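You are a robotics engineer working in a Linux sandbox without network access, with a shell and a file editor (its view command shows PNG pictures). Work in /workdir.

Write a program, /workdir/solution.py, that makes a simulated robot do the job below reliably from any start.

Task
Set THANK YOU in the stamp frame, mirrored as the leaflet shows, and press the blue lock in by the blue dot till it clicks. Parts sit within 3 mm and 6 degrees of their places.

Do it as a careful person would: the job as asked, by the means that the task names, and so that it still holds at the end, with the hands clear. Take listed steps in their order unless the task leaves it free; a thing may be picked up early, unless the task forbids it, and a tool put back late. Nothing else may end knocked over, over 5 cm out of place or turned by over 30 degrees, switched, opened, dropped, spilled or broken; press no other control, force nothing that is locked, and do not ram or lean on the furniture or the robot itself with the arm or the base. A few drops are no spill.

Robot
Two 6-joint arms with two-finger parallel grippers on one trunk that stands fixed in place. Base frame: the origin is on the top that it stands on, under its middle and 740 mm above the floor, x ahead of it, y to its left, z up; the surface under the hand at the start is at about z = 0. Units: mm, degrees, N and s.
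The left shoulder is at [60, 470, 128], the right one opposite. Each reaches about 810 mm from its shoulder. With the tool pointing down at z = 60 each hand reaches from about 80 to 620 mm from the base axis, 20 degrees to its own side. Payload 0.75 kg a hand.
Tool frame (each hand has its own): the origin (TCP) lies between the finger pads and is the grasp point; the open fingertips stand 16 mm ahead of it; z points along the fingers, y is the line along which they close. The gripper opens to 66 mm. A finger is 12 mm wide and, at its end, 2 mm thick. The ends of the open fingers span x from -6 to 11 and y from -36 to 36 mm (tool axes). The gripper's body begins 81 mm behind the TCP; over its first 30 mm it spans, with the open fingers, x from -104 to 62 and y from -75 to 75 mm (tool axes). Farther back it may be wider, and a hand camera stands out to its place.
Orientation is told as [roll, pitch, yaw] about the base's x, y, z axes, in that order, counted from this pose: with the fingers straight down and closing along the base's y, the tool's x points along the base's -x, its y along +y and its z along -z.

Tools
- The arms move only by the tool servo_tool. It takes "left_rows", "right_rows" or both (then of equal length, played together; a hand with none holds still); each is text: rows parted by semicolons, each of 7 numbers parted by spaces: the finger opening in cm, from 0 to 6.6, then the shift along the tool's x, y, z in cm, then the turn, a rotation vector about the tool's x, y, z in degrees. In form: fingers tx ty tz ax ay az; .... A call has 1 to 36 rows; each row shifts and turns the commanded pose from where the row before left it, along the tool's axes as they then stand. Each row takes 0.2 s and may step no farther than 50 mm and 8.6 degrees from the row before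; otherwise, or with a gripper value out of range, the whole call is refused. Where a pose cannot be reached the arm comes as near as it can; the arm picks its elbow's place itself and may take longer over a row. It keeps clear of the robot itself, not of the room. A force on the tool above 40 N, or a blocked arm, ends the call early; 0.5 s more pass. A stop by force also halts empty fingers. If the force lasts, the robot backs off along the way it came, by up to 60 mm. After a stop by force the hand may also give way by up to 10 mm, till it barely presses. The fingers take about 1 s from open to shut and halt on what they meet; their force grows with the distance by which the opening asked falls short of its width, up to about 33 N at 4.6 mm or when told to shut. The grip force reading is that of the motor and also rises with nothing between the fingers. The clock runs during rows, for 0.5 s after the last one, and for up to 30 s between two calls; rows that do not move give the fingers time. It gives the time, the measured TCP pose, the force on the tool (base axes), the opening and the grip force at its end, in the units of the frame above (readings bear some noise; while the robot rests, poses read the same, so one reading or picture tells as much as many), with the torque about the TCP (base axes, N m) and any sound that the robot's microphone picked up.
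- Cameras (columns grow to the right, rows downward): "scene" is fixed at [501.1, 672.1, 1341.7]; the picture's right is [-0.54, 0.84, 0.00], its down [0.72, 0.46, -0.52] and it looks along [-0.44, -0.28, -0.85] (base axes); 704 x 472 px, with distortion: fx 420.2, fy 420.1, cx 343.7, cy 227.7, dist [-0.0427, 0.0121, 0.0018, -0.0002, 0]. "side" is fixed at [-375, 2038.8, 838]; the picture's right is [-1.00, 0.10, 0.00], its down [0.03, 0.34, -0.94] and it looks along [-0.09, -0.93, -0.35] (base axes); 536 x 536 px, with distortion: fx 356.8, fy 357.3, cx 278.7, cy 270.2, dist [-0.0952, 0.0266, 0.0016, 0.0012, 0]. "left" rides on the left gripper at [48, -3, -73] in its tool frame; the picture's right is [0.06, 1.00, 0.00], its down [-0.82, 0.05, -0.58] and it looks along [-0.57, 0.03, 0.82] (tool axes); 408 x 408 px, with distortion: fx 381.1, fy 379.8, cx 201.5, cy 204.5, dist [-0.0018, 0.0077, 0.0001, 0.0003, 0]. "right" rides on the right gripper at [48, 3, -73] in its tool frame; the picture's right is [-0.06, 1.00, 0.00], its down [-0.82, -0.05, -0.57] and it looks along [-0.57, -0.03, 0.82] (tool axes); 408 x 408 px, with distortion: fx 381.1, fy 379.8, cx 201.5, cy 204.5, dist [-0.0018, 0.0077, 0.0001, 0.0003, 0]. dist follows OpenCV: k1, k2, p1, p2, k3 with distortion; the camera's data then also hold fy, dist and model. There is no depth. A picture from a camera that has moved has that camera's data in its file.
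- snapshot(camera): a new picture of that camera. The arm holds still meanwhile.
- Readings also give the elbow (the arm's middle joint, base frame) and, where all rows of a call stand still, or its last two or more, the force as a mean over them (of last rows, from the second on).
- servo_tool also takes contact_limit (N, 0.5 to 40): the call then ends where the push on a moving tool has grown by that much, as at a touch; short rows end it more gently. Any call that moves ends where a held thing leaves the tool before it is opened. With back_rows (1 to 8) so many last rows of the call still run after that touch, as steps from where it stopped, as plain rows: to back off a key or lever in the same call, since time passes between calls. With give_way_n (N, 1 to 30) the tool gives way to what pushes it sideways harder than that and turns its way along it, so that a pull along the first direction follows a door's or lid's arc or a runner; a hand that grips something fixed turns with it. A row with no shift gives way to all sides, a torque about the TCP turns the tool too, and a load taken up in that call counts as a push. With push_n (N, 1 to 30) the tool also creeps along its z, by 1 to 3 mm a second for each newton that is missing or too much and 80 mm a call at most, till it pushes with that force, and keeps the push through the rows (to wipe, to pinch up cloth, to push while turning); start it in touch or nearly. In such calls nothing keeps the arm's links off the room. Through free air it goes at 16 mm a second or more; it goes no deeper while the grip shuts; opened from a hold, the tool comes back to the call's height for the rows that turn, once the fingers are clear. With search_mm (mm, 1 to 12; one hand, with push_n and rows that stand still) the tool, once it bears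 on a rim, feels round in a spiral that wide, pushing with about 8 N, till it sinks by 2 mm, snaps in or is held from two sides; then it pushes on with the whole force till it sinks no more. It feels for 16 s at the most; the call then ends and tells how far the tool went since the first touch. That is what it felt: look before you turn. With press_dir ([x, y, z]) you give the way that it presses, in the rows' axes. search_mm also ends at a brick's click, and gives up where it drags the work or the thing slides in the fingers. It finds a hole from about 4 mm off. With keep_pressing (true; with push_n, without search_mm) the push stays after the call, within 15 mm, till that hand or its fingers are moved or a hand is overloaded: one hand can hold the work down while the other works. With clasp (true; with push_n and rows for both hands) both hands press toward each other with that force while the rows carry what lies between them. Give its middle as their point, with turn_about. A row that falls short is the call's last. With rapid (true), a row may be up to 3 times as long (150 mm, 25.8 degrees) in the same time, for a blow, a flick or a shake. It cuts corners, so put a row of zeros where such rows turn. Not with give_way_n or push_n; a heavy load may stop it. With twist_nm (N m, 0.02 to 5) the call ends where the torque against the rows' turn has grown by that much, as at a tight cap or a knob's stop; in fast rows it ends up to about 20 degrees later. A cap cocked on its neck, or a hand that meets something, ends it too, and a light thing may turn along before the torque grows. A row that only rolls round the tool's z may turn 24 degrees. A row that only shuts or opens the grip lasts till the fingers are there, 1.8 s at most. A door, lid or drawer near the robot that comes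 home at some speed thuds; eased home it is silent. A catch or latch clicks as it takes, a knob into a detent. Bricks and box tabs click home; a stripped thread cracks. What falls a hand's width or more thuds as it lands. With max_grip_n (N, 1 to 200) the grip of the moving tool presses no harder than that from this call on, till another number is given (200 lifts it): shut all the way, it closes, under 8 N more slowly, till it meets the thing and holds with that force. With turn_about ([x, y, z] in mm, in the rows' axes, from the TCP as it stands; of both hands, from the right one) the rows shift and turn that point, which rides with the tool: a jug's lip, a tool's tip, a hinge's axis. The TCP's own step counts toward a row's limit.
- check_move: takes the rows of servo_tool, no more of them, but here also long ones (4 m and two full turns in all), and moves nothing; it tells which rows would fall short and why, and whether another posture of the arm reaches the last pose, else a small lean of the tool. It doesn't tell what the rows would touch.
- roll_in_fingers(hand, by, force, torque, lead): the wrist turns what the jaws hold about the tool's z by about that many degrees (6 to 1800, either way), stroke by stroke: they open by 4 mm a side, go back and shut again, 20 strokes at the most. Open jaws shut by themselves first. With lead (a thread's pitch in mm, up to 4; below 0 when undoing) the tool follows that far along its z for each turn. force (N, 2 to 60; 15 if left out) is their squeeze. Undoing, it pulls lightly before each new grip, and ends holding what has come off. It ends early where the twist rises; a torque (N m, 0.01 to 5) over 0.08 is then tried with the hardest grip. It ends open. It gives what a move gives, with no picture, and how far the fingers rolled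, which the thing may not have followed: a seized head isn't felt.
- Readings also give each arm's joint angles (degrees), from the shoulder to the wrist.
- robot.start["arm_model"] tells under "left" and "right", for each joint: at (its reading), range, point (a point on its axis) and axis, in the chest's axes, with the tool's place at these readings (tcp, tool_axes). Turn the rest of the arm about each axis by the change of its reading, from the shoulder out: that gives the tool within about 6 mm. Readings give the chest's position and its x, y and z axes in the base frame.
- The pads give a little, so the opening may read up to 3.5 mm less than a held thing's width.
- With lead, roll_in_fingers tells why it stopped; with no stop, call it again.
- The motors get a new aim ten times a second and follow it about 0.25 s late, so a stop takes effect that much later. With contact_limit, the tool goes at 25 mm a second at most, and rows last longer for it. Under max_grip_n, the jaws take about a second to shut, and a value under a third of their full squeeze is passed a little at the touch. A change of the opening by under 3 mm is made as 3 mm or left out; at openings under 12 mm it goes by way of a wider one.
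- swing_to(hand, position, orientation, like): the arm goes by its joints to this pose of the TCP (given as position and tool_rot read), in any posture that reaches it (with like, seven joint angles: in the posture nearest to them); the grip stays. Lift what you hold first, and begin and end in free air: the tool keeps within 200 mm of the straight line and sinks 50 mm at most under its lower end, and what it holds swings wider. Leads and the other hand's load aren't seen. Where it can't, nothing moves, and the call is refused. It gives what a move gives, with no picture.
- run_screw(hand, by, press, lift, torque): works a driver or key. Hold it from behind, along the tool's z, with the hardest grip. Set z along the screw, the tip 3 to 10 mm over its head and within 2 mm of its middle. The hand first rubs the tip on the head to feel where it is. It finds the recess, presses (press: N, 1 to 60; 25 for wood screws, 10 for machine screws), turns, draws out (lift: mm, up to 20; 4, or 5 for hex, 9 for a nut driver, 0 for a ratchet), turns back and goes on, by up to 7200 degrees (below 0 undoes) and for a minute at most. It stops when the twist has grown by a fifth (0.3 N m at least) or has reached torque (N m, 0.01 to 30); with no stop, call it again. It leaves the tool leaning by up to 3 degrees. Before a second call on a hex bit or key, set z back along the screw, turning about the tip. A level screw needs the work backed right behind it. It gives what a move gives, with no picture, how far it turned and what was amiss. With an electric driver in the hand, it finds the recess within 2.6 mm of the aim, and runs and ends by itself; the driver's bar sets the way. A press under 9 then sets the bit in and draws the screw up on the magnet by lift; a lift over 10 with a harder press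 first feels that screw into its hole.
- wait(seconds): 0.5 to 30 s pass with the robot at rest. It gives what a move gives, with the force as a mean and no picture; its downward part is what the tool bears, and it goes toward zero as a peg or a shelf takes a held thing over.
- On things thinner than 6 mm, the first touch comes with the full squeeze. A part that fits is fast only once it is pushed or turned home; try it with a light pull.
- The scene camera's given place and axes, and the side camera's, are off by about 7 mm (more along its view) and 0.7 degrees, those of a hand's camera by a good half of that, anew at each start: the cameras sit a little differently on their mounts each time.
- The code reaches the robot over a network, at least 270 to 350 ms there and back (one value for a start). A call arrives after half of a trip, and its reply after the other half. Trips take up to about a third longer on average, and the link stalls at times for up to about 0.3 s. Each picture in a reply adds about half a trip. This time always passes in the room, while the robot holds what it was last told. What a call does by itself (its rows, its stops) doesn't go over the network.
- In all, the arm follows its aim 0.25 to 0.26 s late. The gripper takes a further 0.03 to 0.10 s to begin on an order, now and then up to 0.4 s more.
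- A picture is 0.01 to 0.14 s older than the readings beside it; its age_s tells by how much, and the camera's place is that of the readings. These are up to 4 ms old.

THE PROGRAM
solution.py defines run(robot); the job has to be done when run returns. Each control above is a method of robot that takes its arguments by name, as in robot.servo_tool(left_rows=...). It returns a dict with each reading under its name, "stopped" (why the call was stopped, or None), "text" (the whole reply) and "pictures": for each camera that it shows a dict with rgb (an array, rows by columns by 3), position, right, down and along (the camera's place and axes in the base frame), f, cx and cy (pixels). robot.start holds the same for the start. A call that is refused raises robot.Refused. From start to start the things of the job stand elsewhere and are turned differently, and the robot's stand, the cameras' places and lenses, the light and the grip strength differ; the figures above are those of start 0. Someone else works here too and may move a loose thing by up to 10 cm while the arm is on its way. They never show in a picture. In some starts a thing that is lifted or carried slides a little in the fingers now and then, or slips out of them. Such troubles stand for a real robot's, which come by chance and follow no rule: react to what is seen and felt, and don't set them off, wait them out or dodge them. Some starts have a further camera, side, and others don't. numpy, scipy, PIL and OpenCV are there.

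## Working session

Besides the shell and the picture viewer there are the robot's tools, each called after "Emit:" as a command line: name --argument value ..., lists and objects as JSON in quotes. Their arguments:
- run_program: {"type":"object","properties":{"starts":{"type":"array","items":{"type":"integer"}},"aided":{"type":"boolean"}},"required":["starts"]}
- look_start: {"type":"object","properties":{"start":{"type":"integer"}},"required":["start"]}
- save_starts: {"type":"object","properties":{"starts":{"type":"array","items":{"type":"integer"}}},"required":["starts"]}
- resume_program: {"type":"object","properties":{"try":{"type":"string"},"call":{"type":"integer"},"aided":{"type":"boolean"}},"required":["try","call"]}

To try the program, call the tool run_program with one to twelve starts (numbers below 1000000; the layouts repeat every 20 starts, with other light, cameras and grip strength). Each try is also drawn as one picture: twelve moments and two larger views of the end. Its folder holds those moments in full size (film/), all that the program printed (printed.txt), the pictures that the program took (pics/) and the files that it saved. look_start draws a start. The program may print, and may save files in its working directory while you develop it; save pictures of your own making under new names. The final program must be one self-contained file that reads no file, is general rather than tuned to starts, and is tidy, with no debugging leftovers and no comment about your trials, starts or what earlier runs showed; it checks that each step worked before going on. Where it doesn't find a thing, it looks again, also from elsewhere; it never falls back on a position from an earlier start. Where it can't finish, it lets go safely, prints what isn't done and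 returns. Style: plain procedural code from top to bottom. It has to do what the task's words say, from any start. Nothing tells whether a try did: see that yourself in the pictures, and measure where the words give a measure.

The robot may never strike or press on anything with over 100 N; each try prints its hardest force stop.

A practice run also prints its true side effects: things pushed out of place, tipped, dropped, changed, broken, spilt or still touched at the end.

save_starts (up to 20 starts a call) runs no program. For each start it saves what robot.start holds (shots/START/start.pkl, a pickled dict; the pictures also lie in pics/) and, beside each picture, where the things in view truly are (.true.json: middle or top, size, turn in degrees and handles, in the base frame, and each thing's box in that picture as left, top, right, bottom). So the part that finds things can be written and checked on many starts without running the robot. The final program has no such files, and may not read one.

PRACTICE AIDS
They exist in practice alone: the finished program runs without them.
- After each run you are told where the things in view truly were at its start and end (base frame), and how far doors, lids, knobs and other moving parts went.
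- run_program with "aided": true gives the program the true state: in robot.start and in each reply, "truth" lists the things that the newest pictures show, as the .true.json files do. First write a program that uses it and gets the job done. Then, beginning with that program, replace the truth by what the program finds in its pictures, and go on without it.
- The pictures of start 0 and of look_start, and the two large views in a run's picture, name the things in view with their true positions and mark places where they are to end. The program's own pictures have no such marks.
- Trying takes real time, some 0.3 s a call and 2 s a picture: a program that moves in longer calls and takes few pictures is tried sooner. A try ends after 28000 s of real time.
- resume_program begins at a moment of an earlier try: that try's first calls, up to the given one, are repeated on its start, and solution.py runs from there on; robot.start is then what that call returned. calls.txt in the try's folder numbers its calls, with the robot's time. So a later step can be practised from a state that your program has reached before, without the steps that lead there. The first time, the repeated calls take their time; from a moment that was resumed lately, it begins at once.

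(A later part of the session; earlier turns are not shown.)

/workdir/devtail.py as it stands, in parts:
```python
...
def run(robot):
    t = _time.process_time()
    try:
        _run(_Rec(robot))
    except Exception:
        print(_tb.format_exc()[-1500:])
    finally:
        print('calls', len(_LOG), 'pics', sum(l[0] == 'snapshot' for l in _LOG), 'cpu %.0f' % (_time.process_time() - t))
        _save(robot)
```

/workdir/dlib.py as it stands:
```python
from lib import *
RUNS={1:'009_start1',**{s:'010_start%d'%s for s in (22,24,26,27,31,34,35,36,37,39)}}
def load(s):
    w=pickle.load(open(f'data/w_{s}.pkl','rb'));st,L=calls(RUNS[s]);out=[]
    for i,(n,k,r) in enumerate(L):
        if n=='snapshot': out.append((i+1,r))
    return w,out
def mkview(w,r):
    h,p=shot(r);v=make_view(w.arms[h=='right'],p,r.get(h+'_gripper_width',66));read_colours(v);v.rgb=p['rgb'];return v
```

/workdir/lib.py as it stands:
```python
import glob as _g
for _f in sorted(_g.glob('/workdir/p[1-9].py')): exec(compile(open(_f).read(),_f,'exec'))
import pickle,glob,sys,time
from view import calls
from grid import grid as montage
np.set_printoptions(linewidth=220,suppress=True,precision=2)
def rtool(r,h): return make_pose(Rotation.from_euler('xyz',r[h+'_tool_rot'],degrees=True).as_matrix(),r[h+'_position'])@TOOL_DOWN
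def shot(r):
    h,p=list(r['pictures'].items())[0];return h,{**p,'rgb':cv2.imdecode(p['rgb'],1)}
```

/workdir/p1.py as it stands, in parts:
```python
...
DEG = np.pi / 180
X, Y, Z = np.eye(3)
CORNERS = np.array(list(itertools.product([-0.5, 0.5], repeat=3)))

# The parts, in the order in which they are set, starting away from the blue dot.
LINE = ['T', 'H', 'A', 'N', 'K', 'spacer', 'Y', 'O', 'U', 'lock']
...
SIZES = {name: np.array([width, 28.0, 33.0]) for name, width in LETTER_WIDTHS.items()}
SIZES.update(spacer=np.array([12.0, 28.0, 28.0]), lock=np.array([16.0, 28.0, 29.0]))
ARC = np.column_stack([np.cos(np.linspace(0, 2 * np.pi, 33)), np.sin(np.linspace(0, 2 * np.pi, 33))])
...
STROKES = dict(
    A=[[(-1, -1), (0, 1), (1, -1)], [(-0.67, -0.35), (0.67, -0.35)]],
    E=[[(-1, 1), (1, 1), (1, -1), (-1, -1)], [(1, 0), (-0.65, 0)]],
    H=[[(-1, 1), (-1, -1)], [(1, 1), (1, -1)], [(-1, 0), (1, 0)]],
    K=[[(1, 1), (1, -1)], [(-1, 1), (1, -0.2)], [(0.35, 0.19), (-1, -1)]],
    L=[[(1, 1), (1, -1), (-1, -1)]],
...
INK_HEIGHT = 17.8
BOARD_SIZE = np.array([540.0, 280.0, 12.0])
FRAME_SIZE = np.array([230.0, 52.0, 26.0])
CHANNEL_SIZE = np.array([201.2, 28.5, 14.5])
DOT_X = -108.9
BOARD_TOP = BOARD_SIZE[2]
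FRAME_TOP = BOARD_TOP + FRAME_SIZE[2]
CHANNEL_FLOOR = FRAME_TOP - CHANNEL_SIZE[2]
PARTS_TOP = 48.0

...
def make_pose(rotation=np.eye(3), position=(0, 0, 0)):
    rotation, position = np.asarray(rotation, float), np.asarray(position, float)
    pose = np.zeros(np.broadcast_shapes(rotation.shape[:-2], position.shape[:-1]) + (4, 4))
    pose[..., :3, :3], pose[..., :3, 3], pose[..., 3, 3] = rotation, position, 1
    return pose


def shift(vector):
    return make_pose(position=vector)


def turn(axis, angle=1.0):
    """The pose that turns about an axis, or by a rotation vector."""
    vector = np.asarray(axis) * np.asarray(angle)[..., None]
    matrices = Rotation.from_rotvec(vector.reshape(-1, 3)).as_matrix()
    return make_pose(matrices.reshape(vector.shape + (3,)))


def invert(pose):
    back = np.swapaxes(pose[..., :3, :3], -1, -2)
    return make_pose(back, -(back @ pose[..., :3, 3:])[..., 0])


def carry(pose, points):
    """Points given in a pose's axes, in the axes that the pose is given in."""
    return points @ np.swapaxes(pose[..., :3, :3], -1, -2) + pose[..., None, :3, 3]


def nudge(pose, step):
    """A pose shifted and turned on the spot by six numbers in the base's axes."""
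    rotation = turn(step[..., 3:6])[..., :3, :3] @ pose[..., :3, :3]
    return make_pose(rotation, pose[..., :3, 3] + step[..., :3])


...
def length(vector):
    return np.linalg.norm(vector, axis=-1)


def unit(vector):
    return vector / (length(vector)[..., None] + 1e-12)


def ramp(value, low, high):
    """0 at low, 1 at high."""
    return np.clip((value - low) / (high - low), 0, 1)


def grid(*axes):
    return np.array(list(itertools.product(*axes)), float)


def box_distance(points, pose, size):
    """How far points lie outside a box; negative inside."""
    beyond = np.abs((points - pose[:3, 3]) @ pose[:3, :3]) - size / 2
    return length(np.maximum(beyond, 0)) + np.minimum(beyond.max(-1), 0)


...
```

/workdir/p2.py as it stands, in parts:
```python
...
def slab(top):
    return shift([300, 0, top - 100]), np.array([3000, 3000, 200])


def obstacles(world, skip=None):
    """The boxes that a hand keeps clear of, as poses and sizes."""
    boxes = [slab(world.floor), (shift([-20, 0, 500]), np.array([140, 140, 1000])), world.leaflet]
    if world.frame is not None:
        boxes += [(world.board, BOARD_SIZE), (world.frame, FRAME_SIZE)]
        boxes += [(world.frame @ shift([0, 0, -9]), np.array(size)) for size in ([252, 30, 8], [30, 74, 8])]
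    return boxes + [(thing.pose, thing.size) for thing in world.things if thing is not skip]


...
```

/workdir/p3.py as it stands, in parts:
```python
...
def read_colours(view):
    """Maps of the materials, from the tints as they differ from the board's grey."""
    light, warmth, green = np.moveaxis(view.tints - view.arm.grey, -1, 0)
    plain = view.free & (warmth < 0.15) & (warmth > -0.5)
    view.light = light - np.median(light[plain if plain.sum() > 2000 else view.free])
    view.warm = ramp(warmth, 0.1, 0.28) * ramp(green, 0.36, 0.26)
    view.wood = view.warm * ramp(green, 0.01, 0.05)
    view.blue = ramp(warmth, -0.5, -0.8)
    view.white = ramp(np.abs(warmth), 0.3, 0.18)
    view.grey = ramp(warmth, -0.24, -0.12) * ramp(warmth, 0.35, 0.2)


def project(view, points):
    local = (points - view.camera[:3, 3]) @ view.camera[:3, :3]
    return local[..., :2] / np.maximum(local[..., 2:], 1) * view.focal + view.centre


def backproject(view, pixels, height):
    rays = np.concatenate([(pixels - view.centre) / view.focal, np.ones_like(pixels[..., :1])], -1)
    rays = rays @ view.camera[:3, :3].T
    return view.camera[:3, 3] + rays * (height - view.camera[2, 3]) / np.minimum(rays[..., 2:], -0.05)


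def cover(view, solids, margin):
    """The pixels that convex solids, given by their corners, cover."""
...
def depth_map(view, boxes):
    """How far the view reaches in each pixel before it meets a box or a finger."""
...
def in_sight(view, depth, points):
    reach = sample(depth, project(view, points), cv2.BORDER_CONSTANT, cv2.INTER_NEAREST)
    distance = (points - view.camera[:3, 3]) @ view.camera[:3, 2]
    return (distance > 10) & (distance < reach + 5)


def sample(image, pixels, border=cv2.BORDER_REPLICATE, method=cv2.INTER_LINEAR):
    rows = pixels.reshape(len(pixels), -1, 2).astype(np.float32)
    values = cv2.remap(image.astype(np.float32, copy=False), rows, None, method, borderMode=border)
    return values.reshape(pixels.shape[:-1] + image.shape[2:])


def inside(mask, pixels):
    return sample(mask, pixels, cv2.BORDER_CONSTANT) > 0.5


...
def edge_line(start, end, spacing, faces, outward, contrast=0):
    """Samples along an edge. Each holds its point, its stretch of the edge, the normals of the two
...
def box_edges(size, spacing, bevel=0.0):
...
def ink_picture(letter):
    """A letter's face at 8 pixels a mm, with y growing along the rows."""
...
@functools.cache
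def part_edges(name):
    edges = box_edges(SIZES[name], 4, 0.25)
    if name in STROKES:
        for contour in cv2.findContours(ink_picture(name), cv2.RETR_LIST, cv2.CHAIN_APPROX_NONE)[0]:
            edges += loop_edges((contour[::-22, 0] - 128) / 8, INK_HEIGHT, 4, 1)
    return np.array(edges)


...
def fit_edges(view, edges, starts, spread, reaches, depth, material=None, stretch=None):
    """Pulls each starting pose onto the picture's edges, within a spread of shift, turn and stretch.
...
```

View /workdir/v/a.png

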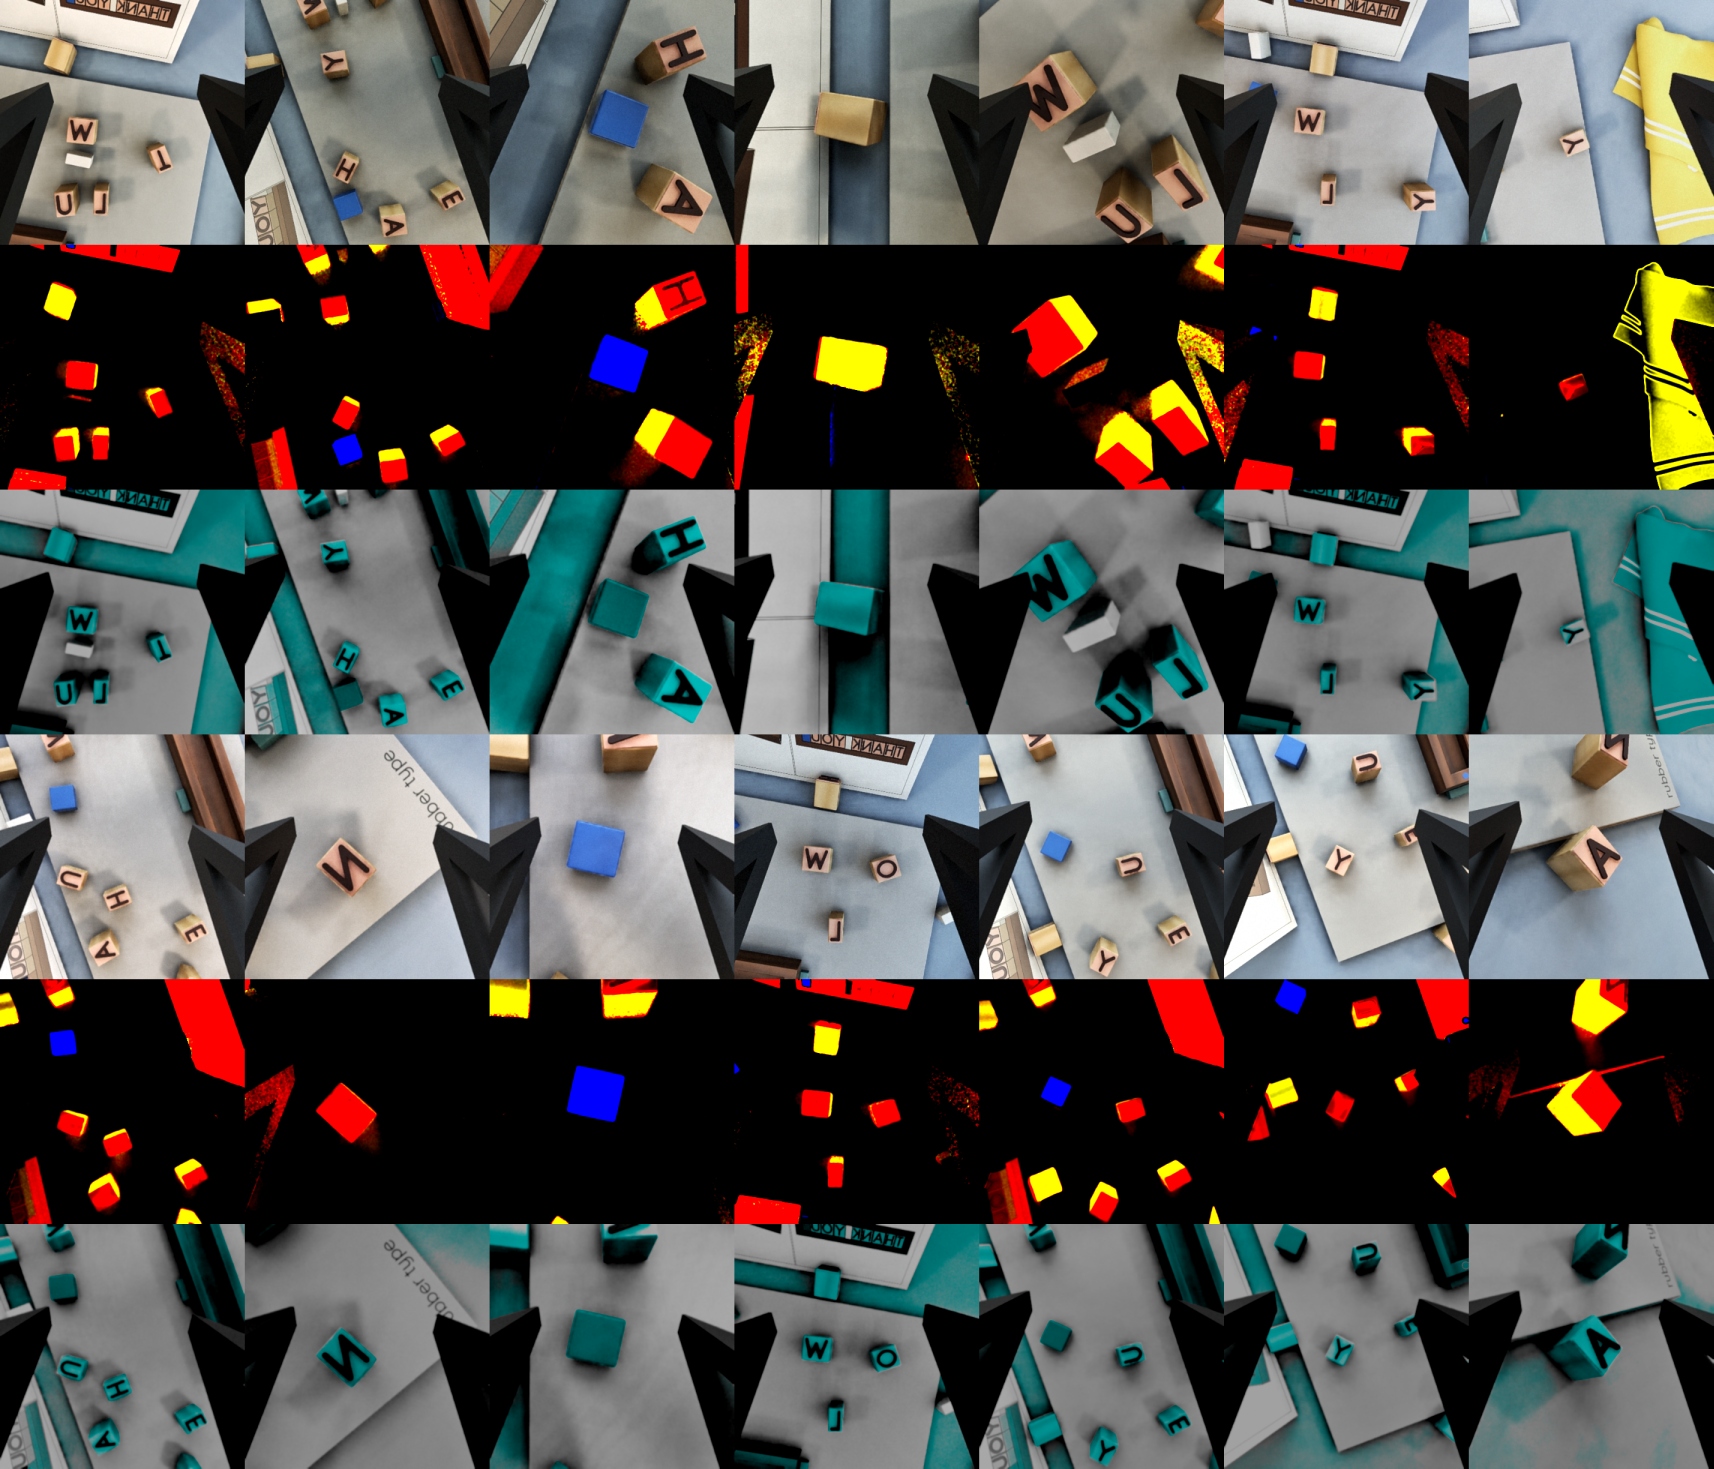

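```bash
cd /workdir && python - <<'E'
s=open('p1.py').read()
s=s.replace("SIZES.update(spacer=np.array([12.0, 28.0, 28.0]), lock=np.array([16.0, 28.0, 29.0]))",
"SIZES.update(spacer=np.array([12.0, 28.0, 28.0]), lock=np.array([16.0, 28.0, 29.0]),\n             unread=np.array([22.0, 28.0, 33.0]))")
s=s.replace("CHANNEL_SIZE =","LEAFLET_SIZE = np.array([420.0, 100.0, 300.0])\nLEAFLET_LEAN = 33 * DEG\nCHANNEL_SIZE =")
s=s.replace("PARTS_TOP = 48.0","PARTS_TOP = 58.0")
open('p1.py','w').write(s)
s=open('p2.py').read()
s=s.replace("""def obstacles(world, skip=None):
    \"\"\"The boxes that a hand keeps clear of, as poses and sizes.\"\"\"
    boxes = [slab(world.floor), (shift([-20, 0, 500]), np.array([140, 140, 1000])), world.leaflet]
    if world.frame is not None:
        boxes += [(world.board, BOARD_SIZE), (world.frame, FRAME_SIZE)]
        boxes += [(world.frame @ shift([0, 0, -9]), np.array(size)) for size in ([252, 30, 8], [30, 74, 8])]
    return boxes + [(thing.pose, thing.size) for thing in world.things if thing is not skip]
""","""def leaflet_box(world):
    return world.leaflet @ shift(LEAFLET_SIZE * [0, 0.5, 0.5]), LEAFLET_SIZE


def obstacles(world, skip=None):
    \"\"\"The boxes that a hand keeps clear of, as poses and sizes. At first it stays high and near.\"\"\"
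    boxes = [(shift([-20, 0, 500]), np.array([140, 140, 1000]))]
    if world.leaflet is None:
        return boxes + [slab(90), (shift([1060, 0, 0]), np.array([1000, 2000, 1000]))]
    boxes += [slab(0), leaflet_box(world), (world.board, BOARD_SIZE), (world.frame, FRAME_SIZE)]
    boxes += [(world.frame @ shift([0, 0, -9]), np.array(size)) for size in ([252, 30, 8], [30, 74, 8])]
    return boxes + [(thing.pose, thing.size) for thing in world.things if thing is not skip]
""")
open('p2.py','w').write(s)
s=open('p3.py').read()
s=s.replace("""    view.warm = ramp(warmth, 0.1, 0.28) * ramp(green, 0.36, 0.26)
    view.wood = view.warm * ramp(green, 0.01, 0.05)
""","""    warmest = np.clip(cv2.dilate(warmth * view.free, np.ones((15, 15), np.uint8)), 0.22, 0.45)
    view.warm = ramp(warmth / warmest, 0.3, 0.65) * ramp(green, 0.36, 0.26)
    view.wood = view.warm * ramp(green, 0.01, 0.05)
""")
open('p3.py','w').write(s)
E
cat > p5.py <<'E'


# ---------------------------------------------------------------- finding the parts

def family(name):
    return 'unread' if name in STROKES else name


def pixels_per_mm(view, point):
    return view.focal.mean() / max((point - view.camera[:3, 3]) @ view.camera[:3, 2], 20)


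def material_maps(world, view):
    """For each family of parts, how much each pixel looks like it."""
    frame = cover(view, [carry(world.frame, CORNERS * FRAME_SIZE)], 3)
    letters = np.where(frame, np.maximum(view.wood, view.warm * ramp(view.light, -0.55, -0.3)), view.warm)
    letters = cv2.morphologyEx((letters * view.free).astype(np.float32), cv2.MORPH_CLOSE, np.ones((3, 3), np.uint8))
    return dict(unread=letters, lock=view.blue, spacer=np.maximum(view.white, view.grey))


def ground_height(world, point):
    for pose, size, top in [(world.frame, CHANNEL_SIZE, CHANNEL_FLOOR), (world.frame, FRAME_SIZE, FRAME_TOP),
                            (world.board, BOARD_SIZE, BOARD_TOP)]:
        if (np.abs(carry(invert(pose), point[None])[0, :2]) < size[:2] / 2).all():
            return top
    return 0.0


def half_height(poses, sizes):
    return (np.abs(poses[..., 2, :3]) * sizes).sum(-1) / 2


def squared_up(pose):
    """The pose turned the least that makes one of its faces level."""
    axis = np.abs(pose[2, :3]).argmax()
    up = pose[:3, axis] * np.sign(pose[2, axis])
    return nudge(pose, np.r_[0, 0, 0, unit(np.cross(up, Z)) * np.arccos(min(up[2], 1))])


def lean(pose):
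    return np.arccos(min(np.abs(pose[2, :3]).max(), 1))


def along_ray(view, poses, heights):
    """The poses moved along their lines of sight to given heights."""
    eye, offsets = view.camera[:3, 3], poses[..., :3, 3] - view.camera[:3, 3]
    return make_pose(poses[..., :3, :3], eye + offsets * ((heights - eye[2]) / offsets[..., 2])[..., None])


def fit_part(view, name, starts, widths, resting, depth, material, reaches, spacing=4):
    """Fits a part from several starts, and gives the results from the best down."""
    scale = pixels_per_mm(view, starts[0, :3, 3])
    tip = np.where(resting, 0.7, 25) * DEG
    spread = np.column_stack(np.broadcast_arrays(8, 8, np.where(resting, 1.5, 3), tip, tip, 25 * DEG, 0.2 * (name == 'unread')))
    reaches = [max(reach * scale, 1) for reach in reaches]
    fit = fit_edges(view, part_edges(name, spacing), starts, spread, reaches, depth, material, widths / SIZES[name][0])
    sizes = SIZES[name] * np.column_stack([fit.stretch, np.ones((len(starts), 2))])
    points = carry(fit.poses, grid(*[[-0.4, 0, 0.4]] * 3) * sizes[:, None])
    shown = sample(depth, project(view, points), cv2.BORDER_CONSTANT) > length(points - view.camera[:3, 3]) - 35
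    filled = (sample(material, project(view, points)) * shown).sum(1) / (shown.sum(1) + 0.1)
    merits = fit.score * filled * (fit.seen / scale) ** 0.4 * np.where(resting, 1, 0.9) * (np.abs(sizes[:, 0] - 22) < 11)
    return [SimpleNamespace(name=name, pose=fit.poses[k], size=sizes[k], resting=resting[k], merit=merits[k],
                            score=fit.score[k] * filled[k], shown=shown[k].mean(), scale=scale) for k in np.argsort(-merits)]


def refit(view, guesses, depth, material, reaches=(2, 1.2, 0.7, 0.5, 0.4)):
    starts, widths, resting = map(np.array, zip(*[(guess.pose, guess.size[0], guess.resting) for guess in guesses]))
    return fit_part(view, guesses[0].name, starts, widths, resting, depth, material, reaches)


@functools.cache
def postures():
    """Ways for a box to lie, on a face or tipped about a level edge, and whether each is on a face."""
    faces = [turn(Z, 0), turn(X, np.pi / 2), turn(Y, np.pi / 2)]
    tipped = [face @ turn(axis, angle * DEG) for face, axis in zip(faces + faces[:1], (X, Y, Z, Y))
              for angle in (-60, -30, 30, 60)]
    tipped = tipped[:4] + tipped[-4:] + [faces[1] @ turn(Z, angle * DEG) for angle in (-60, -30, 30, 60)]
    poses = turn(Z, np.arange(0, 180, 15) * DEG) @ np.array(faces + tipped)[:, None]
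    return poses.reshape(-1, 4, 4), np.arange(poses.shape[0] * 12) < 36


def find_box(world, view, name, pixel, depth, material):
    """The boxes that fit best around a pixel, in whatever way they lie."""
    poses, resting = postures()
    spot = backproject(view, pixel, 20)
    grounds = {ground_height(world, spot + offset) for offset in grid([-14, 0, 14], [-14, 0, 14], [0])}
    starts = []
    for ground, width in itertools.product(sorted(grounds), (18, 24) if name == 'unread' else SIZES[name][:1]):
        heights = ground + half_height(poses, np.r_[width, SIZES[name][1:]])
        chosen = resting | (ground == min(grounds) and width != 18)
        starts.append((along_ray(view, shift(spot) @ poses, heights)[chosen], np.full(chosen.sum(), width), resting[chosen]))
    rough = fit_part(view, name, *map(np.concatenate, zip(*starts)), depth, material, (5, 4, 2.5, 1.5, 1), spacing=9)
    best = [guess for guess in rough if guess.resting][:14] + [guess for guess in rough if not guess.resting][:12]
    return refit(view, [settled(world, view, guess) for guess in best], depth, material)


def settled(world, view, guess):
    """The guess put down on the ground, and on a face if it nearly is."""
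    resting = guess.resting or lean(guess.pose) < 6 * DEG
    pose = squared_up(guess.pose) if resting else guess.pose
    corners = carry(pose, CORNERS * guess.size)
    if resting:
        height = ground_height(world, pose[:3, 3]) + half_height(pose, guess.size)
    else:
        height = pose[2, 3] + max(ground_height(world, corner) - corner[2] for corner in corners[np.argsort(corners[:, 2])[:2]])
    return SimpleNamespace(**{**vars(guess), 'pose': along_ray(view, pose, height), 'resting': resting})


@functools.cache
def letter_patterns():
    """Points on a face, in parts of its size, and each letter's ink there."""
    points = grid(*[np.linspace(-0.44, 0.44, 20)] * 2)
    inks = np.array([sample(cv2.GaussianBlur(ink_picture(letter) * 1.0, (0, 0), 7), (points * SIZES[letter][:2] * 8 + 128)[None])[0]
                     for letter in STROKES])
    return points, unit(inks - inks.mean(1, keepdims=True))


def read_letter(view, box, depth):
    """The likeliest letters on the box's faces, each with the pose that it would give the part."""
    points, inks = letter_patterns()
    faces = [turn(Z, 0), turn(X, np.pi)] + [turn(axis, side * np.pi / 2) for axis in (X, Y) for side in (-1, 1)]
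    readings = []
    for face, quarter in itertools.product(faces, range(4)):
        facing = face @ turn(Z, quarter * np.pi / 2)
        size = np.abs(box.size @ facing[:3, :3])
        surface = box.pose @ facing @ shift(Z * size[2] / 2)
        spots = carry(surface, np.column_stack([points * size[:2], np.full(len(points), 0.8)]))
        if unit(view.camera[:3, 3] - surface[:3, 3]) @ surface[:3, 2] < 0.25 or in_sight(view, depth, spots[None]).mean() < 0.85:
            continue
        dark = -sample(view.light, project(view, spots)[None])[0]
        if dark.std() > 0.12:
            readings += [(match, letter, surface) for match, letter in zip(inks @ unit(dark - dark.mean()), STROKES)]
    readings = sorted(readings, key=lambda reading: -reading[0])[:4]
    return [SimpleNamespace(name=letter, size=SIZES[letter], pose=surface @ shift(-Z * SIZES[letter][2] / 2),
                            resting=box.resting, match=match) for match, letter, surface in readings if match > 0.35]


def identify(world, view, boxes, depth, material):
    """The letter that one of the boxes shows, fitted by its strokes, or None."""
    guesses = sorted([guess for box in boxes for guess in read_letter(view, box, depth)], key=lambda guess: -guess.match)
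    best = None
    for name in list(dict.fromkeys(guess.name for guess in guesses))[:3]:
        fit = refit(view, [settled(world, view, guess) for guess in guesses if guess.name == name][:3], depth, material)[0]
        fit.match = max([guess.match for guess in read_letter(view, fit, depth)
                         if guess.name == name and guess.pose[:3, 1] @ fit.pose[:3, 1] > 0.9], default=0)
        if fit.match > 0.7 and (best is None or fit.match * fit.score > best.match * best.score):
            best = fit
    return best


def find_part(world, view, name, pixel, depth, material):
    boxes = find_box(world, view, name, pixel, depth, material)
    return name == 'unread' and identify(world, view, boxes[:6], depth, material) or boxes[0]
E
python - <<'E'
s=open('/workdir/p3.py').read()
s=s.replace("""def part_edges(name):
    edges = box_edges(SIZES[name], 4, 0.25)""","""def part_edges(name, spacing):
    edges = box_edges(SIZES[name], spacing, 0.25)""").replace("INK_HEIGHT, 4, 1)","INK_HEIGHT, spacing, 1)")
open('/workdir/p3.py','w').write(s)
E
cat >> dlib.py <<'E'
def truth(r):
    t=r['truth'];t=t['things'] if isinstance(t,dict) else t;o={}
    for x in t:
        n=x['name']
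        if n.startswith('letter'): o[n[7].upper()]=x
        elif n.startswith('spacer'): o['spacer']=x
        elif n=='type lock': o['lock']=x
    return o
def draw(im,v,t,col=(0,255,0),k=1):
    c=project(v,carry(t.pose,CORNERS*t.size))*k+(k-1)/2;eye=carry(invert(t.pose),v.camera[None,:3,3])[0]
    for i in range(8):
        for b,ax in ((4,0),(2,1),(1,2)):
            if not i&b:
                oth=[a for a in range(3) if a!=ax]
                if any(np.sign(CORNERS[i,a])*eye[a]>t.size[a]/2 for a in oth): cv2.line(im,tuple((c[i]*16).astype(int).tolist()),tuple((c[i|b]*16).astype(int).tolist()),col,1,cv2.LINE_AA,4)
    if t.name in STROKES and eye[2]>17:
        for s in STROKES[t.name]:
            p=np.array(s)*[t.size[0]/2-4,9.5];p=project(v,carry(t.pose,np.c_[p,np.full(len(p),INK_HEIGHT)]))*k+(k-1)/2
            cv2.polylines(im,[(p*16).astype(np.int32)],False,(0,255,255),1,cv2.LINE_AA,4)
def prep(w):
    w.leaflet=w.board@shift([0,180,-6])@turn(X,-LEAFLET_LEAN);w.things=[]
E
cat > t1.py <<'E'
# fit every truly visible part from a seed near its true place
from dlib import *
e=part_edges('O',4);k=e[:,5,0]==1;print('O outward',np.sign((e[k,0,:2]*e[k,4,:2]).sum(1)),length(e[k,0,:2]).round(0))
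rng=np.random.default_rng(0);R=[];bad=[]
for s in map(int,sys.argv[1:]):
    w,S=load(s);prep(w);off=w.frame[:3,3]-[280,30,25]
    for i,r in S[15:]:
        v=mkview(w,r);M=material_maps(w,v);depth=depth_map(v,[(w.frame,FRAME_SIZE)])
        for n,t in truth(r).items():
            c=np.array(t['centre'])+off;px=project(v,c)
            if not inside(v.free,project(v,c+CORNERS*26)[None]).all(): continue
            t0=time.process_time();f=find_part(w,v,family(n),px+rng.normal(0,2,2)*pixels_per_mm(v,c),depth,M[family(n)]);dt=time.process_time()-t0
            err=f.pose[:3,3]-c;tilt=t['tilt'];tl=min(abs(tilt),abs(tilt-90),abs(tilt-180))
            ok=length(err)<4 and abs(np.degrees(lean(f.pose))-tl)<8 and (f.name==n or (f.name=='unread' and tilt>20))
            R.append((ok,dt,f.score))
            if not ok or tilt not in(0,90):
                im=cv2.resize(v.rgb[...,::-1],None,fx=2,fy=2,interpolation=cv2.INTER_CUBIC);draw(im,v,f,k=2);h=int(pixels_per_mm(v,c)*66)
                im=cv2.resize(cv2.getRectSubPix(im,(2*h,2*h),tuple(2*px)),(200,200));cv2.putText(im,f'{s}/{i} {n}>{f.name[:3]} {f.score:.2f}',(2,12),0,.45,(0,0,255) if not ok else (0,150,0),1);cv2.putText(im,f't{tl} {np.degrees(lean(f.pose)):.0f} e{err.round(0)}',(2,195),0,.4,(0,0,255),1);bad.append(im)
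R=np.array(R);print(len(R),'ok',R[:,0].mean(),'time',R[:,1].mean(),'score pct',np.percentile(R[R[:,0]>0,2],[1,5,25,50]),len(bad))
montage(bad[:48],8,'v/a.png',1)
E
python t1.py 26 35 39
```

```text
O outward [-1. -1. -1. -1. -1. -1. -1. -1. -1. -1. -1. -1. -1. -1. -1. -1.  1.  1.  1.  1.  1.  1.  1.  1.  1.  1.  1.  1.  1.  1.  1.  1.  1.  1.  1.  1.  1.  1.] [ 8.  7.  7.  7.  7.  7.  8.  8.  7.  7.  7.  7.  7.  7.  8.  8. 11. 11. 11. 10. 10. 10. 10. 10. 10. 11. 11. 11. 11. 11. 10. 10. 10. 10. 10. 10. 11. 11.]
115 ok 0.9565217391304348 time 0.11214710666086951 score pct [0.34 0.46 0.61 0.68] 16
```

View /workdir/v/a.png

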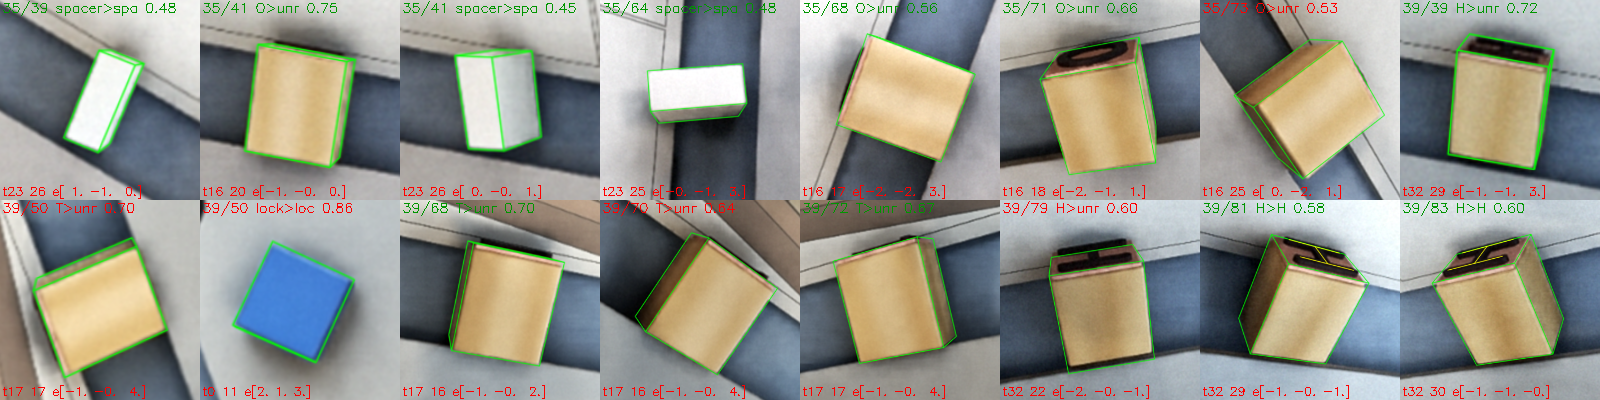

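```bash
cd /workdir && python - <<'E'
s=open('p5.py').read()
s=s.replace("fit.seen / scale) ** 0.4 * np.where(resting, 1, 0.9) *","fit.seen / scale) ** 0.4 * np.where(resting, 1, 0.88) *")
s=s.replace("""    return refit(view, [settled(world, view, guess) for guess in best], depth, material)
""","""    fits = refit(view, [settled(world, view, guess) for guess in best], depth, material)
    return sorted(fits, key=lambda fit: -fit.merit * (1 if fit.resting or len(grounds) > 1 else 0.85))
""")
s=s.replace("""        fit.match = max([guess.match for guess in read_letter(view, fit, depth)
                         if guess.name == name and guess.pose[:3, 1] @ fit.pose[:3, 1] > 0.9], default=0)
""","""        fit.match = letter_match(view, fit, depth)
""")
s=s.replace("""def identify(""","""def letter_match(view, part, depth):
    return max([guess.match for guess in read_letter(view, part, depth)
                if guess.name == part.name and guess.pose[:3, 1] @ part.pose[:3, 1] > 0.9], default=0)


def identify(""")
s=s.replace("""    shown = sample(depth, project(view, points), cv2.BORDER_CONSTANT) > length(points - view.camera[:3, 3]) - 35
""","""    shown = uncovered(view, depth, points)
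""").replace("""def fit_part(""","""def uncovered(view, depth, points):
    \"\"\"Whether the points within a part are in the picture, with nothing before the part.\"\"\"
    return in_sight(view, depth, points + 8 * unit(view.camera[:3, 3] - points))


def fit_part(""")
s=s.replace("""    points = carry(fit.poses, grid(*[[-0.4, 0, 0.4]] * 3) * sizes[:, None])""","""    points = carry(fit.poses, INNARDS * sizes[:, None])""")
s+='''

def follow(world, view, thing, depth, material):
    """What the picture shows where a thing was: the thing again, another, or None."""
    near = [SimpleNamespace(**{**vars(thing), 'pose': shift(offset) @ thing.pose})
            for offset in np.vstack([0 * X, 3 * X, -3 * X, 3 * Y, -3 * Y])]
    same = refit(view, [settled(world, view, guess) for guess in near], depth, material, (3, 2, 1.2, 0.7, 0.5, 0.4))[0]
    if thing.name in STROKES and letter_match(view, same, depth) > 0.8:
        return same
    found = find_part(world, view, family(thing.name), project(view, thing.pose[:3, 3]), depth, material)
    best = same if same.merit > 0.85 * found.merit and found.name not in STROKES else found
    return best if convincing(view, best) else None


def convincing(view, part):
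    if part.name == 'spacer':
        solid = [carry(part.pose, CORNERS * part.size)]
        within, rim = cover(view, solid, 0), cover(view, solid, round(5 * part.scale)) & ~cover(view, solid, 2)
        if not within.any() or np.percentile(view.light[within], 85) < np.percentile(view.light[rim], 40) + 0.15:
            return False
    return part.score > 0.33 and part.shown > 0.5


def sight_leaflet(world, view, depth):
    half, flat = LEAFLET_SIZE[0] / 2, (-Y, -Y)
    edges = edge_line(-X * half, X * half, 8, flat, -Z)
    for side in (-1, 1):
        edges += edge_line(X * half * side, X * half * side + Z * 100, 8, flat, X * side)
    starts = world.leaflet @ turn(X, LEAFLET_LEAN) @ shift(grid([-15, 0, 15], [-12, -6, 0, 6, 12], [0])) @ turn(X, -LEAFLET_LEAN)
    paper = view.white * ramp(view.light, -0.2, 0.1)
    fit = fit_edges(view, np.array(edges), starts, np.r_[8, 8, 0, 0, 0, 1 * DEG, 0], [6, 4, 2, 1.3, 1.3], depth, paper)
    best = (fit.score - 0.004 * length((fit.poses - world.leaflet)[:, :3, 3])).argmax()
    if fit.score[best] > 0.45 and fit.seen[best] > 120:
        world.leaflet = fit.poses[best]


def seed_maps(world, view, materials):
    """Where each family of parts may be: its colour, in patches of a part's size and off the leaflet."""
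    span = 2 * round(22 * pixels_per_mm(view, backproject(view, view.centre, 20))) + 1
    window, allowed = np.ones((span, span), np.uint8), view.free & ~cover(view, [carry(leaflet_box(world)[0], CORNERS * LEAFLET_SIZE)], 2)
    light = np.where(allowed, view.light, -3).astype(np.float32)
    pale = view.white * ramp(light - cv2.morphologyEx(light, cv2.MORPH_OPEN, window), 0.1, 0.3) * (light > 0.05)
    letters = materials['unread'] - cv2.dilate(cv2.erode(materials['unread'], np.ones((2 * span,) * 2, np.uint8)), window)
    return dict(unread=letters * allowed, lock=materials['lock'] * allowed, spacer=pale)


def keep(world, part):
    """Lists a part in place of those that it overlaps. A letter is known in one place only."""
    for thing in list(world.things):
        if min(box_distance(thing.pose[:3, 3], part.pose, part.size), box_distance(part.pose[:3, 3], thing.pose, thing.size)) < 2:
            world.things = [other for other in world.things if other is not thing]
        elif thing.name == part.name and thing.name in STROKES:
            thing.name = 'unread'
    world.things.append(part)


def observe(world, view):
    """Brings the list of loose things up to date with a picture."""
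    materials = material_maps(world, view)
    fixtures = [(world.frame, FRAME_SIZE), (world.board, BOARD_SIZE)]
    if view.arm.held is not None:
        fixtures.append((view.tool @ view.arm.grip, view.arm.held.size))
    backdrop = depth_map(view, fixtures)

    def depth_without(skip):
        return np.minimum(backdrop, depth_map(view, [(thing.pose, thing.size) for thing in world.things if thing is not skip]))

    for thing in sorted(world.things, key=lambda thing: length(thing.pose[:3, 3] - view.camera[:3, 3])):
        points = carry(thing.pose, INNARDS * thing.size)[None]
        if uncovered(view, backdrop, points).mean() > 0.7 and any(thing is other for other in world.things):
            depth = depth_without(thing)
            if uncovered(view, depth, points).mean() > min(thing.shown, 0.85):
                world.things = [other for other in world.things if other is not thing]
                part = follow(world, view, thing, depth, materials[family(thing.name)])
                if part is not None:
                    keep(world, part)
    sight_leaflet(world, view, depth_without(None))
    scale = pixels_per_mm(view, backproject(view, view.centre, 20))
    for name, seeds in seed_maps(world, view, materials).items():
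        for _ in range(8):
            seeds = seeds * ~cover(view, [carry(thing.pose, CORNERS * thing.size) for thing in world.things]
                                   + [carry(pose, CORNERS * size) for pose, size in fixtures[2:]], round(2 * scale))
            fill = cv2.GaussianBlur(seeds.astype(np.float32), (0, 0), 6 * scale, borderType=cv2.BORDER_CONSTANT)
            _, most, _, pixel = cv2.minMaxLoc(fill)
            if most < (0.35 if name == 'spacer' else 0.55):
                break
            part = find_part(world, view, name, np.array(pixel, float), depth_without(None), materials[name])
            if convincing(view, part):
                keep(world, part)
            seeds = cv2.circle(seeds.astype(np.float32), pixel, round(13 * scale), 0, -1)
'''
open('p5.py','w').write(s)
s=open('p1.py').read()
s=s.replace("""CORNERS = np.array(list(itertools.product([-0.5, 0.5], repeat=3)))
""","""CORNERS = np.array(list(itertools.product([-0.5, 0.5], repeat=3)))
INNARDS = np.array(list(itertools.product([-0.4, 0, 0.4], repeat=3)))
""")
open('p1.py','w').write(s)
E
cat > t2.py <<'E'
from dlib import *
ims=[]
for s in map(int,sys.argv[1:]):
    w,S=load(s);prep(w);off=w.frame[:3,3]-[280,30,25];T={};t0=time.process_time();k0=16 if s==35 else 15
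    for i,r in S[k0:k0+12]:
        v=mkview(w,r);observe(w,v);T.update(truth(r))
        im=v.rgb[...,::-1].copy()
        for t in w.things: draw(im,v,t,dict(unread=(0,0,255),spacer=(255,0,255)).get(t.name,(0,255,0)))
        p=project(v,carry(w.leaflet,np.array([[-210,0,60],[-210,0,0],[210,0,0],[210,0,60.]])));cv2.polylines(im,[p.astype(np.int32)],False,(0,0,255));cv2.putText(im,f'{s}/{i}',(4,24),0,.9,(0,255,0),2);ims.append(im)
    out=[];used=set()
    for n,t in T.items():
        d=[length(x.pose[:3,3]-off-t['centre']) for x in w.things];k=int(np.argmin(d));x=w.things[k]
        if d[k]>15: out.append(n+':MISSED');continue
        used.add(k)
        if d[k]>3.5 or x.name!=n: out.append(f"{n}>{x.name}(t{t['tilt']} e{d[k]:.0f} s{x.score:.2f} v{x.shown:.1f})")
    print(s,'cpu %.0f'%(time.process_time()-t0),len(T),*out,'| FP',*[f'{x.name}{x.pose[:3,3].round(0)}s{x.score:.2f}v{x.shown:.1f}' for k,x in enumerate(w.things) if k not in used],'leaf',w.leaflet[:2,3]-off[:2])
pickle.dump(ims,open('/tmp/ims.pkl','wb'));montage(ims[:24],6,'v/a.png',.7)
E
python t2.py 35 39 1 22 24 26 27 31 34 36 37
```

```text
35 cpu 12 13 O>unread(t74 e1 s0.75 v1.0) | FP unread[ 271. -327.    9.]s0.40v1.0 unread[ 311. -382.   24.]s0.41v1.0 unread[ 231. -326.   16.]s0.49v1.0 leaf [530.31  31.5 ]
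39 cpu 12 13 H>unread(t58 e3 s0.72 v1.0) T>unread(t73 e4 s0.70 v1.0) | FP unread[ 234. -328.   11.]s0.40v0.9 unread[ 273. -324.    9.]s0.45v0.9 spacer[483.  15.  18.]s0.34v0.7 spacer[481. 186.  23.]s0.33v0.6 leaf [530.7   32.62]
1 cpu 15 13 | FP spacer[ 476. -227.   18.]s0.34v1.0 spacer[ 251. -362.   20.]s0.46v1.0 spacer[ 243. -321.   18.]s0.38v1.0 spacer[ 358. -344.   17.]s0.37v1.0 spacer[ 333. -369.   20.]s0.43v1.0 spacer[ 303. -404.   21.]s0.44v1.0 leaf [530.32  33.82]
22 cpu 14 13 spacer:MISSED K>unread(t90 e1 s0.73 v1.0) | FP spacer[ 480. -133.   31.]s0.44v0.9 unread[ 231. -343.   14.]s0.45v1.0 unread[ 260. -327.   14.]s0.37v1.0 spacer[485.  69.  32.]s0.34v0.9 spacer[228.  35.  23.]s0.34v1.0 leaf [529.48  36.11]
24 cpu 14 13 O>unread(t89 e2 s0.56 v1.0) N>unread(t90 e1 s0.85 v1.0) | FP unread[ 235. -341.   14.]s0.45v0.9 unread[ 346. -344.   21.]s0.37v1.0 unread[ 305. -386.   25.]s0.47v0.9 spacer[ 334. -228.   32.]s0.35v0.9 spacer[242. -17.  30.]s0.40v0.7 spacer[486. -32.  32.]s0.36v1.0 spacer[486. -95.  32.]s0.35v1.0 leaf [526.49  53.7 ]
26 cpu 14 13 O>unread(t90 e2 s0.75 v1.0) spacer:MISSED | FP spacer[ 247. -355.   19.]s0.46v1.0 spacer[ 239. -321.   18.]s0.38v1.0 spacer[ 337. -360.   20.]s0.41v1.0 spacer[ 300. -404.   19.]s0.47v0.9 leaf [540.53  34.16]
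27 cpu 14 13 U>unread(t90 e1 s0.77 v1.0) N>unread(t90 e1 s0.85 v1.0) | FP unread[ 586. -221.   14.]s0.48v1.0 spacer[ 576. -245.   17.]s0.47v1.0 spacer[ 548. -221.    6.]s0.44v0.9 spacer[ 244. -321.   19.]s0.42v0.9 spacer[ 222. -228.   26.]s0.43v1.0 spacer[483. -94.  31.]s0.36v1.0 leaf [538.    28.73]
31 cpu 16 13 spacer:MISSED K>unread(t90 e1 s0.67 v1.0) H>unread(t90 e1 s0.78 v1.0) | FP spacer[ 261. -346.   17.]s0.49v0.9 unread[ 240. -324.   17.]s0.49v1.0 unread[ 353. -338.   25.]s0.34v1.0 unread[ 318. -377.   24.]s0.38v1.0 unread[ 272. -322.   17.]s0.39v0.9 spacer[492. -27.  32.]s0.36v1.0 spacer[229.  64.  26.]s0.34v0.8 leaf [543.06  41.34]
34 cpu 14 13 K>unread(t90 e1 s0.73 v1.0) | FP unread[ 591. -198.   14.]s0.50v1.0 spacer[ 549. -205.   15.]s0.40v1.0 spacer[ 596. -228.   14.]s0.34v1.0 spacer[ 479. -223.   18.]s0.40v1.0 unread[ 268. -325.    9.]s0.40v1.0 spacer[ 485. -104.   29.]s0.35v0.9 leaf [527.28  35.26]
36 cpu 16 13 Y>unread(t73 e3 s0.65 v1.0) | FP unread[ 235. -340.   19.]s0.46v1.0 spacer[ 246. -319.   19.]s0.44v0.9 spacer[ 372. -326.   17.]s0.36v1.0 unread[ 264. -322.   21.]s0.41v0.9 leaf [530.25  31.94]
37 cpu 15 13 Y>unread(t90 e1 s0.63 v1.0) spacer:MISSED K>unread(t90 e1 s0.81 v1.0) | FP spacer[ 255. -360.   20.]s0.41v1.0 spacer[ 247. -317.   15.]s0.37v1.0 unread[ 305. -384.   22.]s0.40v0.7 spacer[ 371. -327.   17.]s0.34v1.0 leaf [537.49  44.03]
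```

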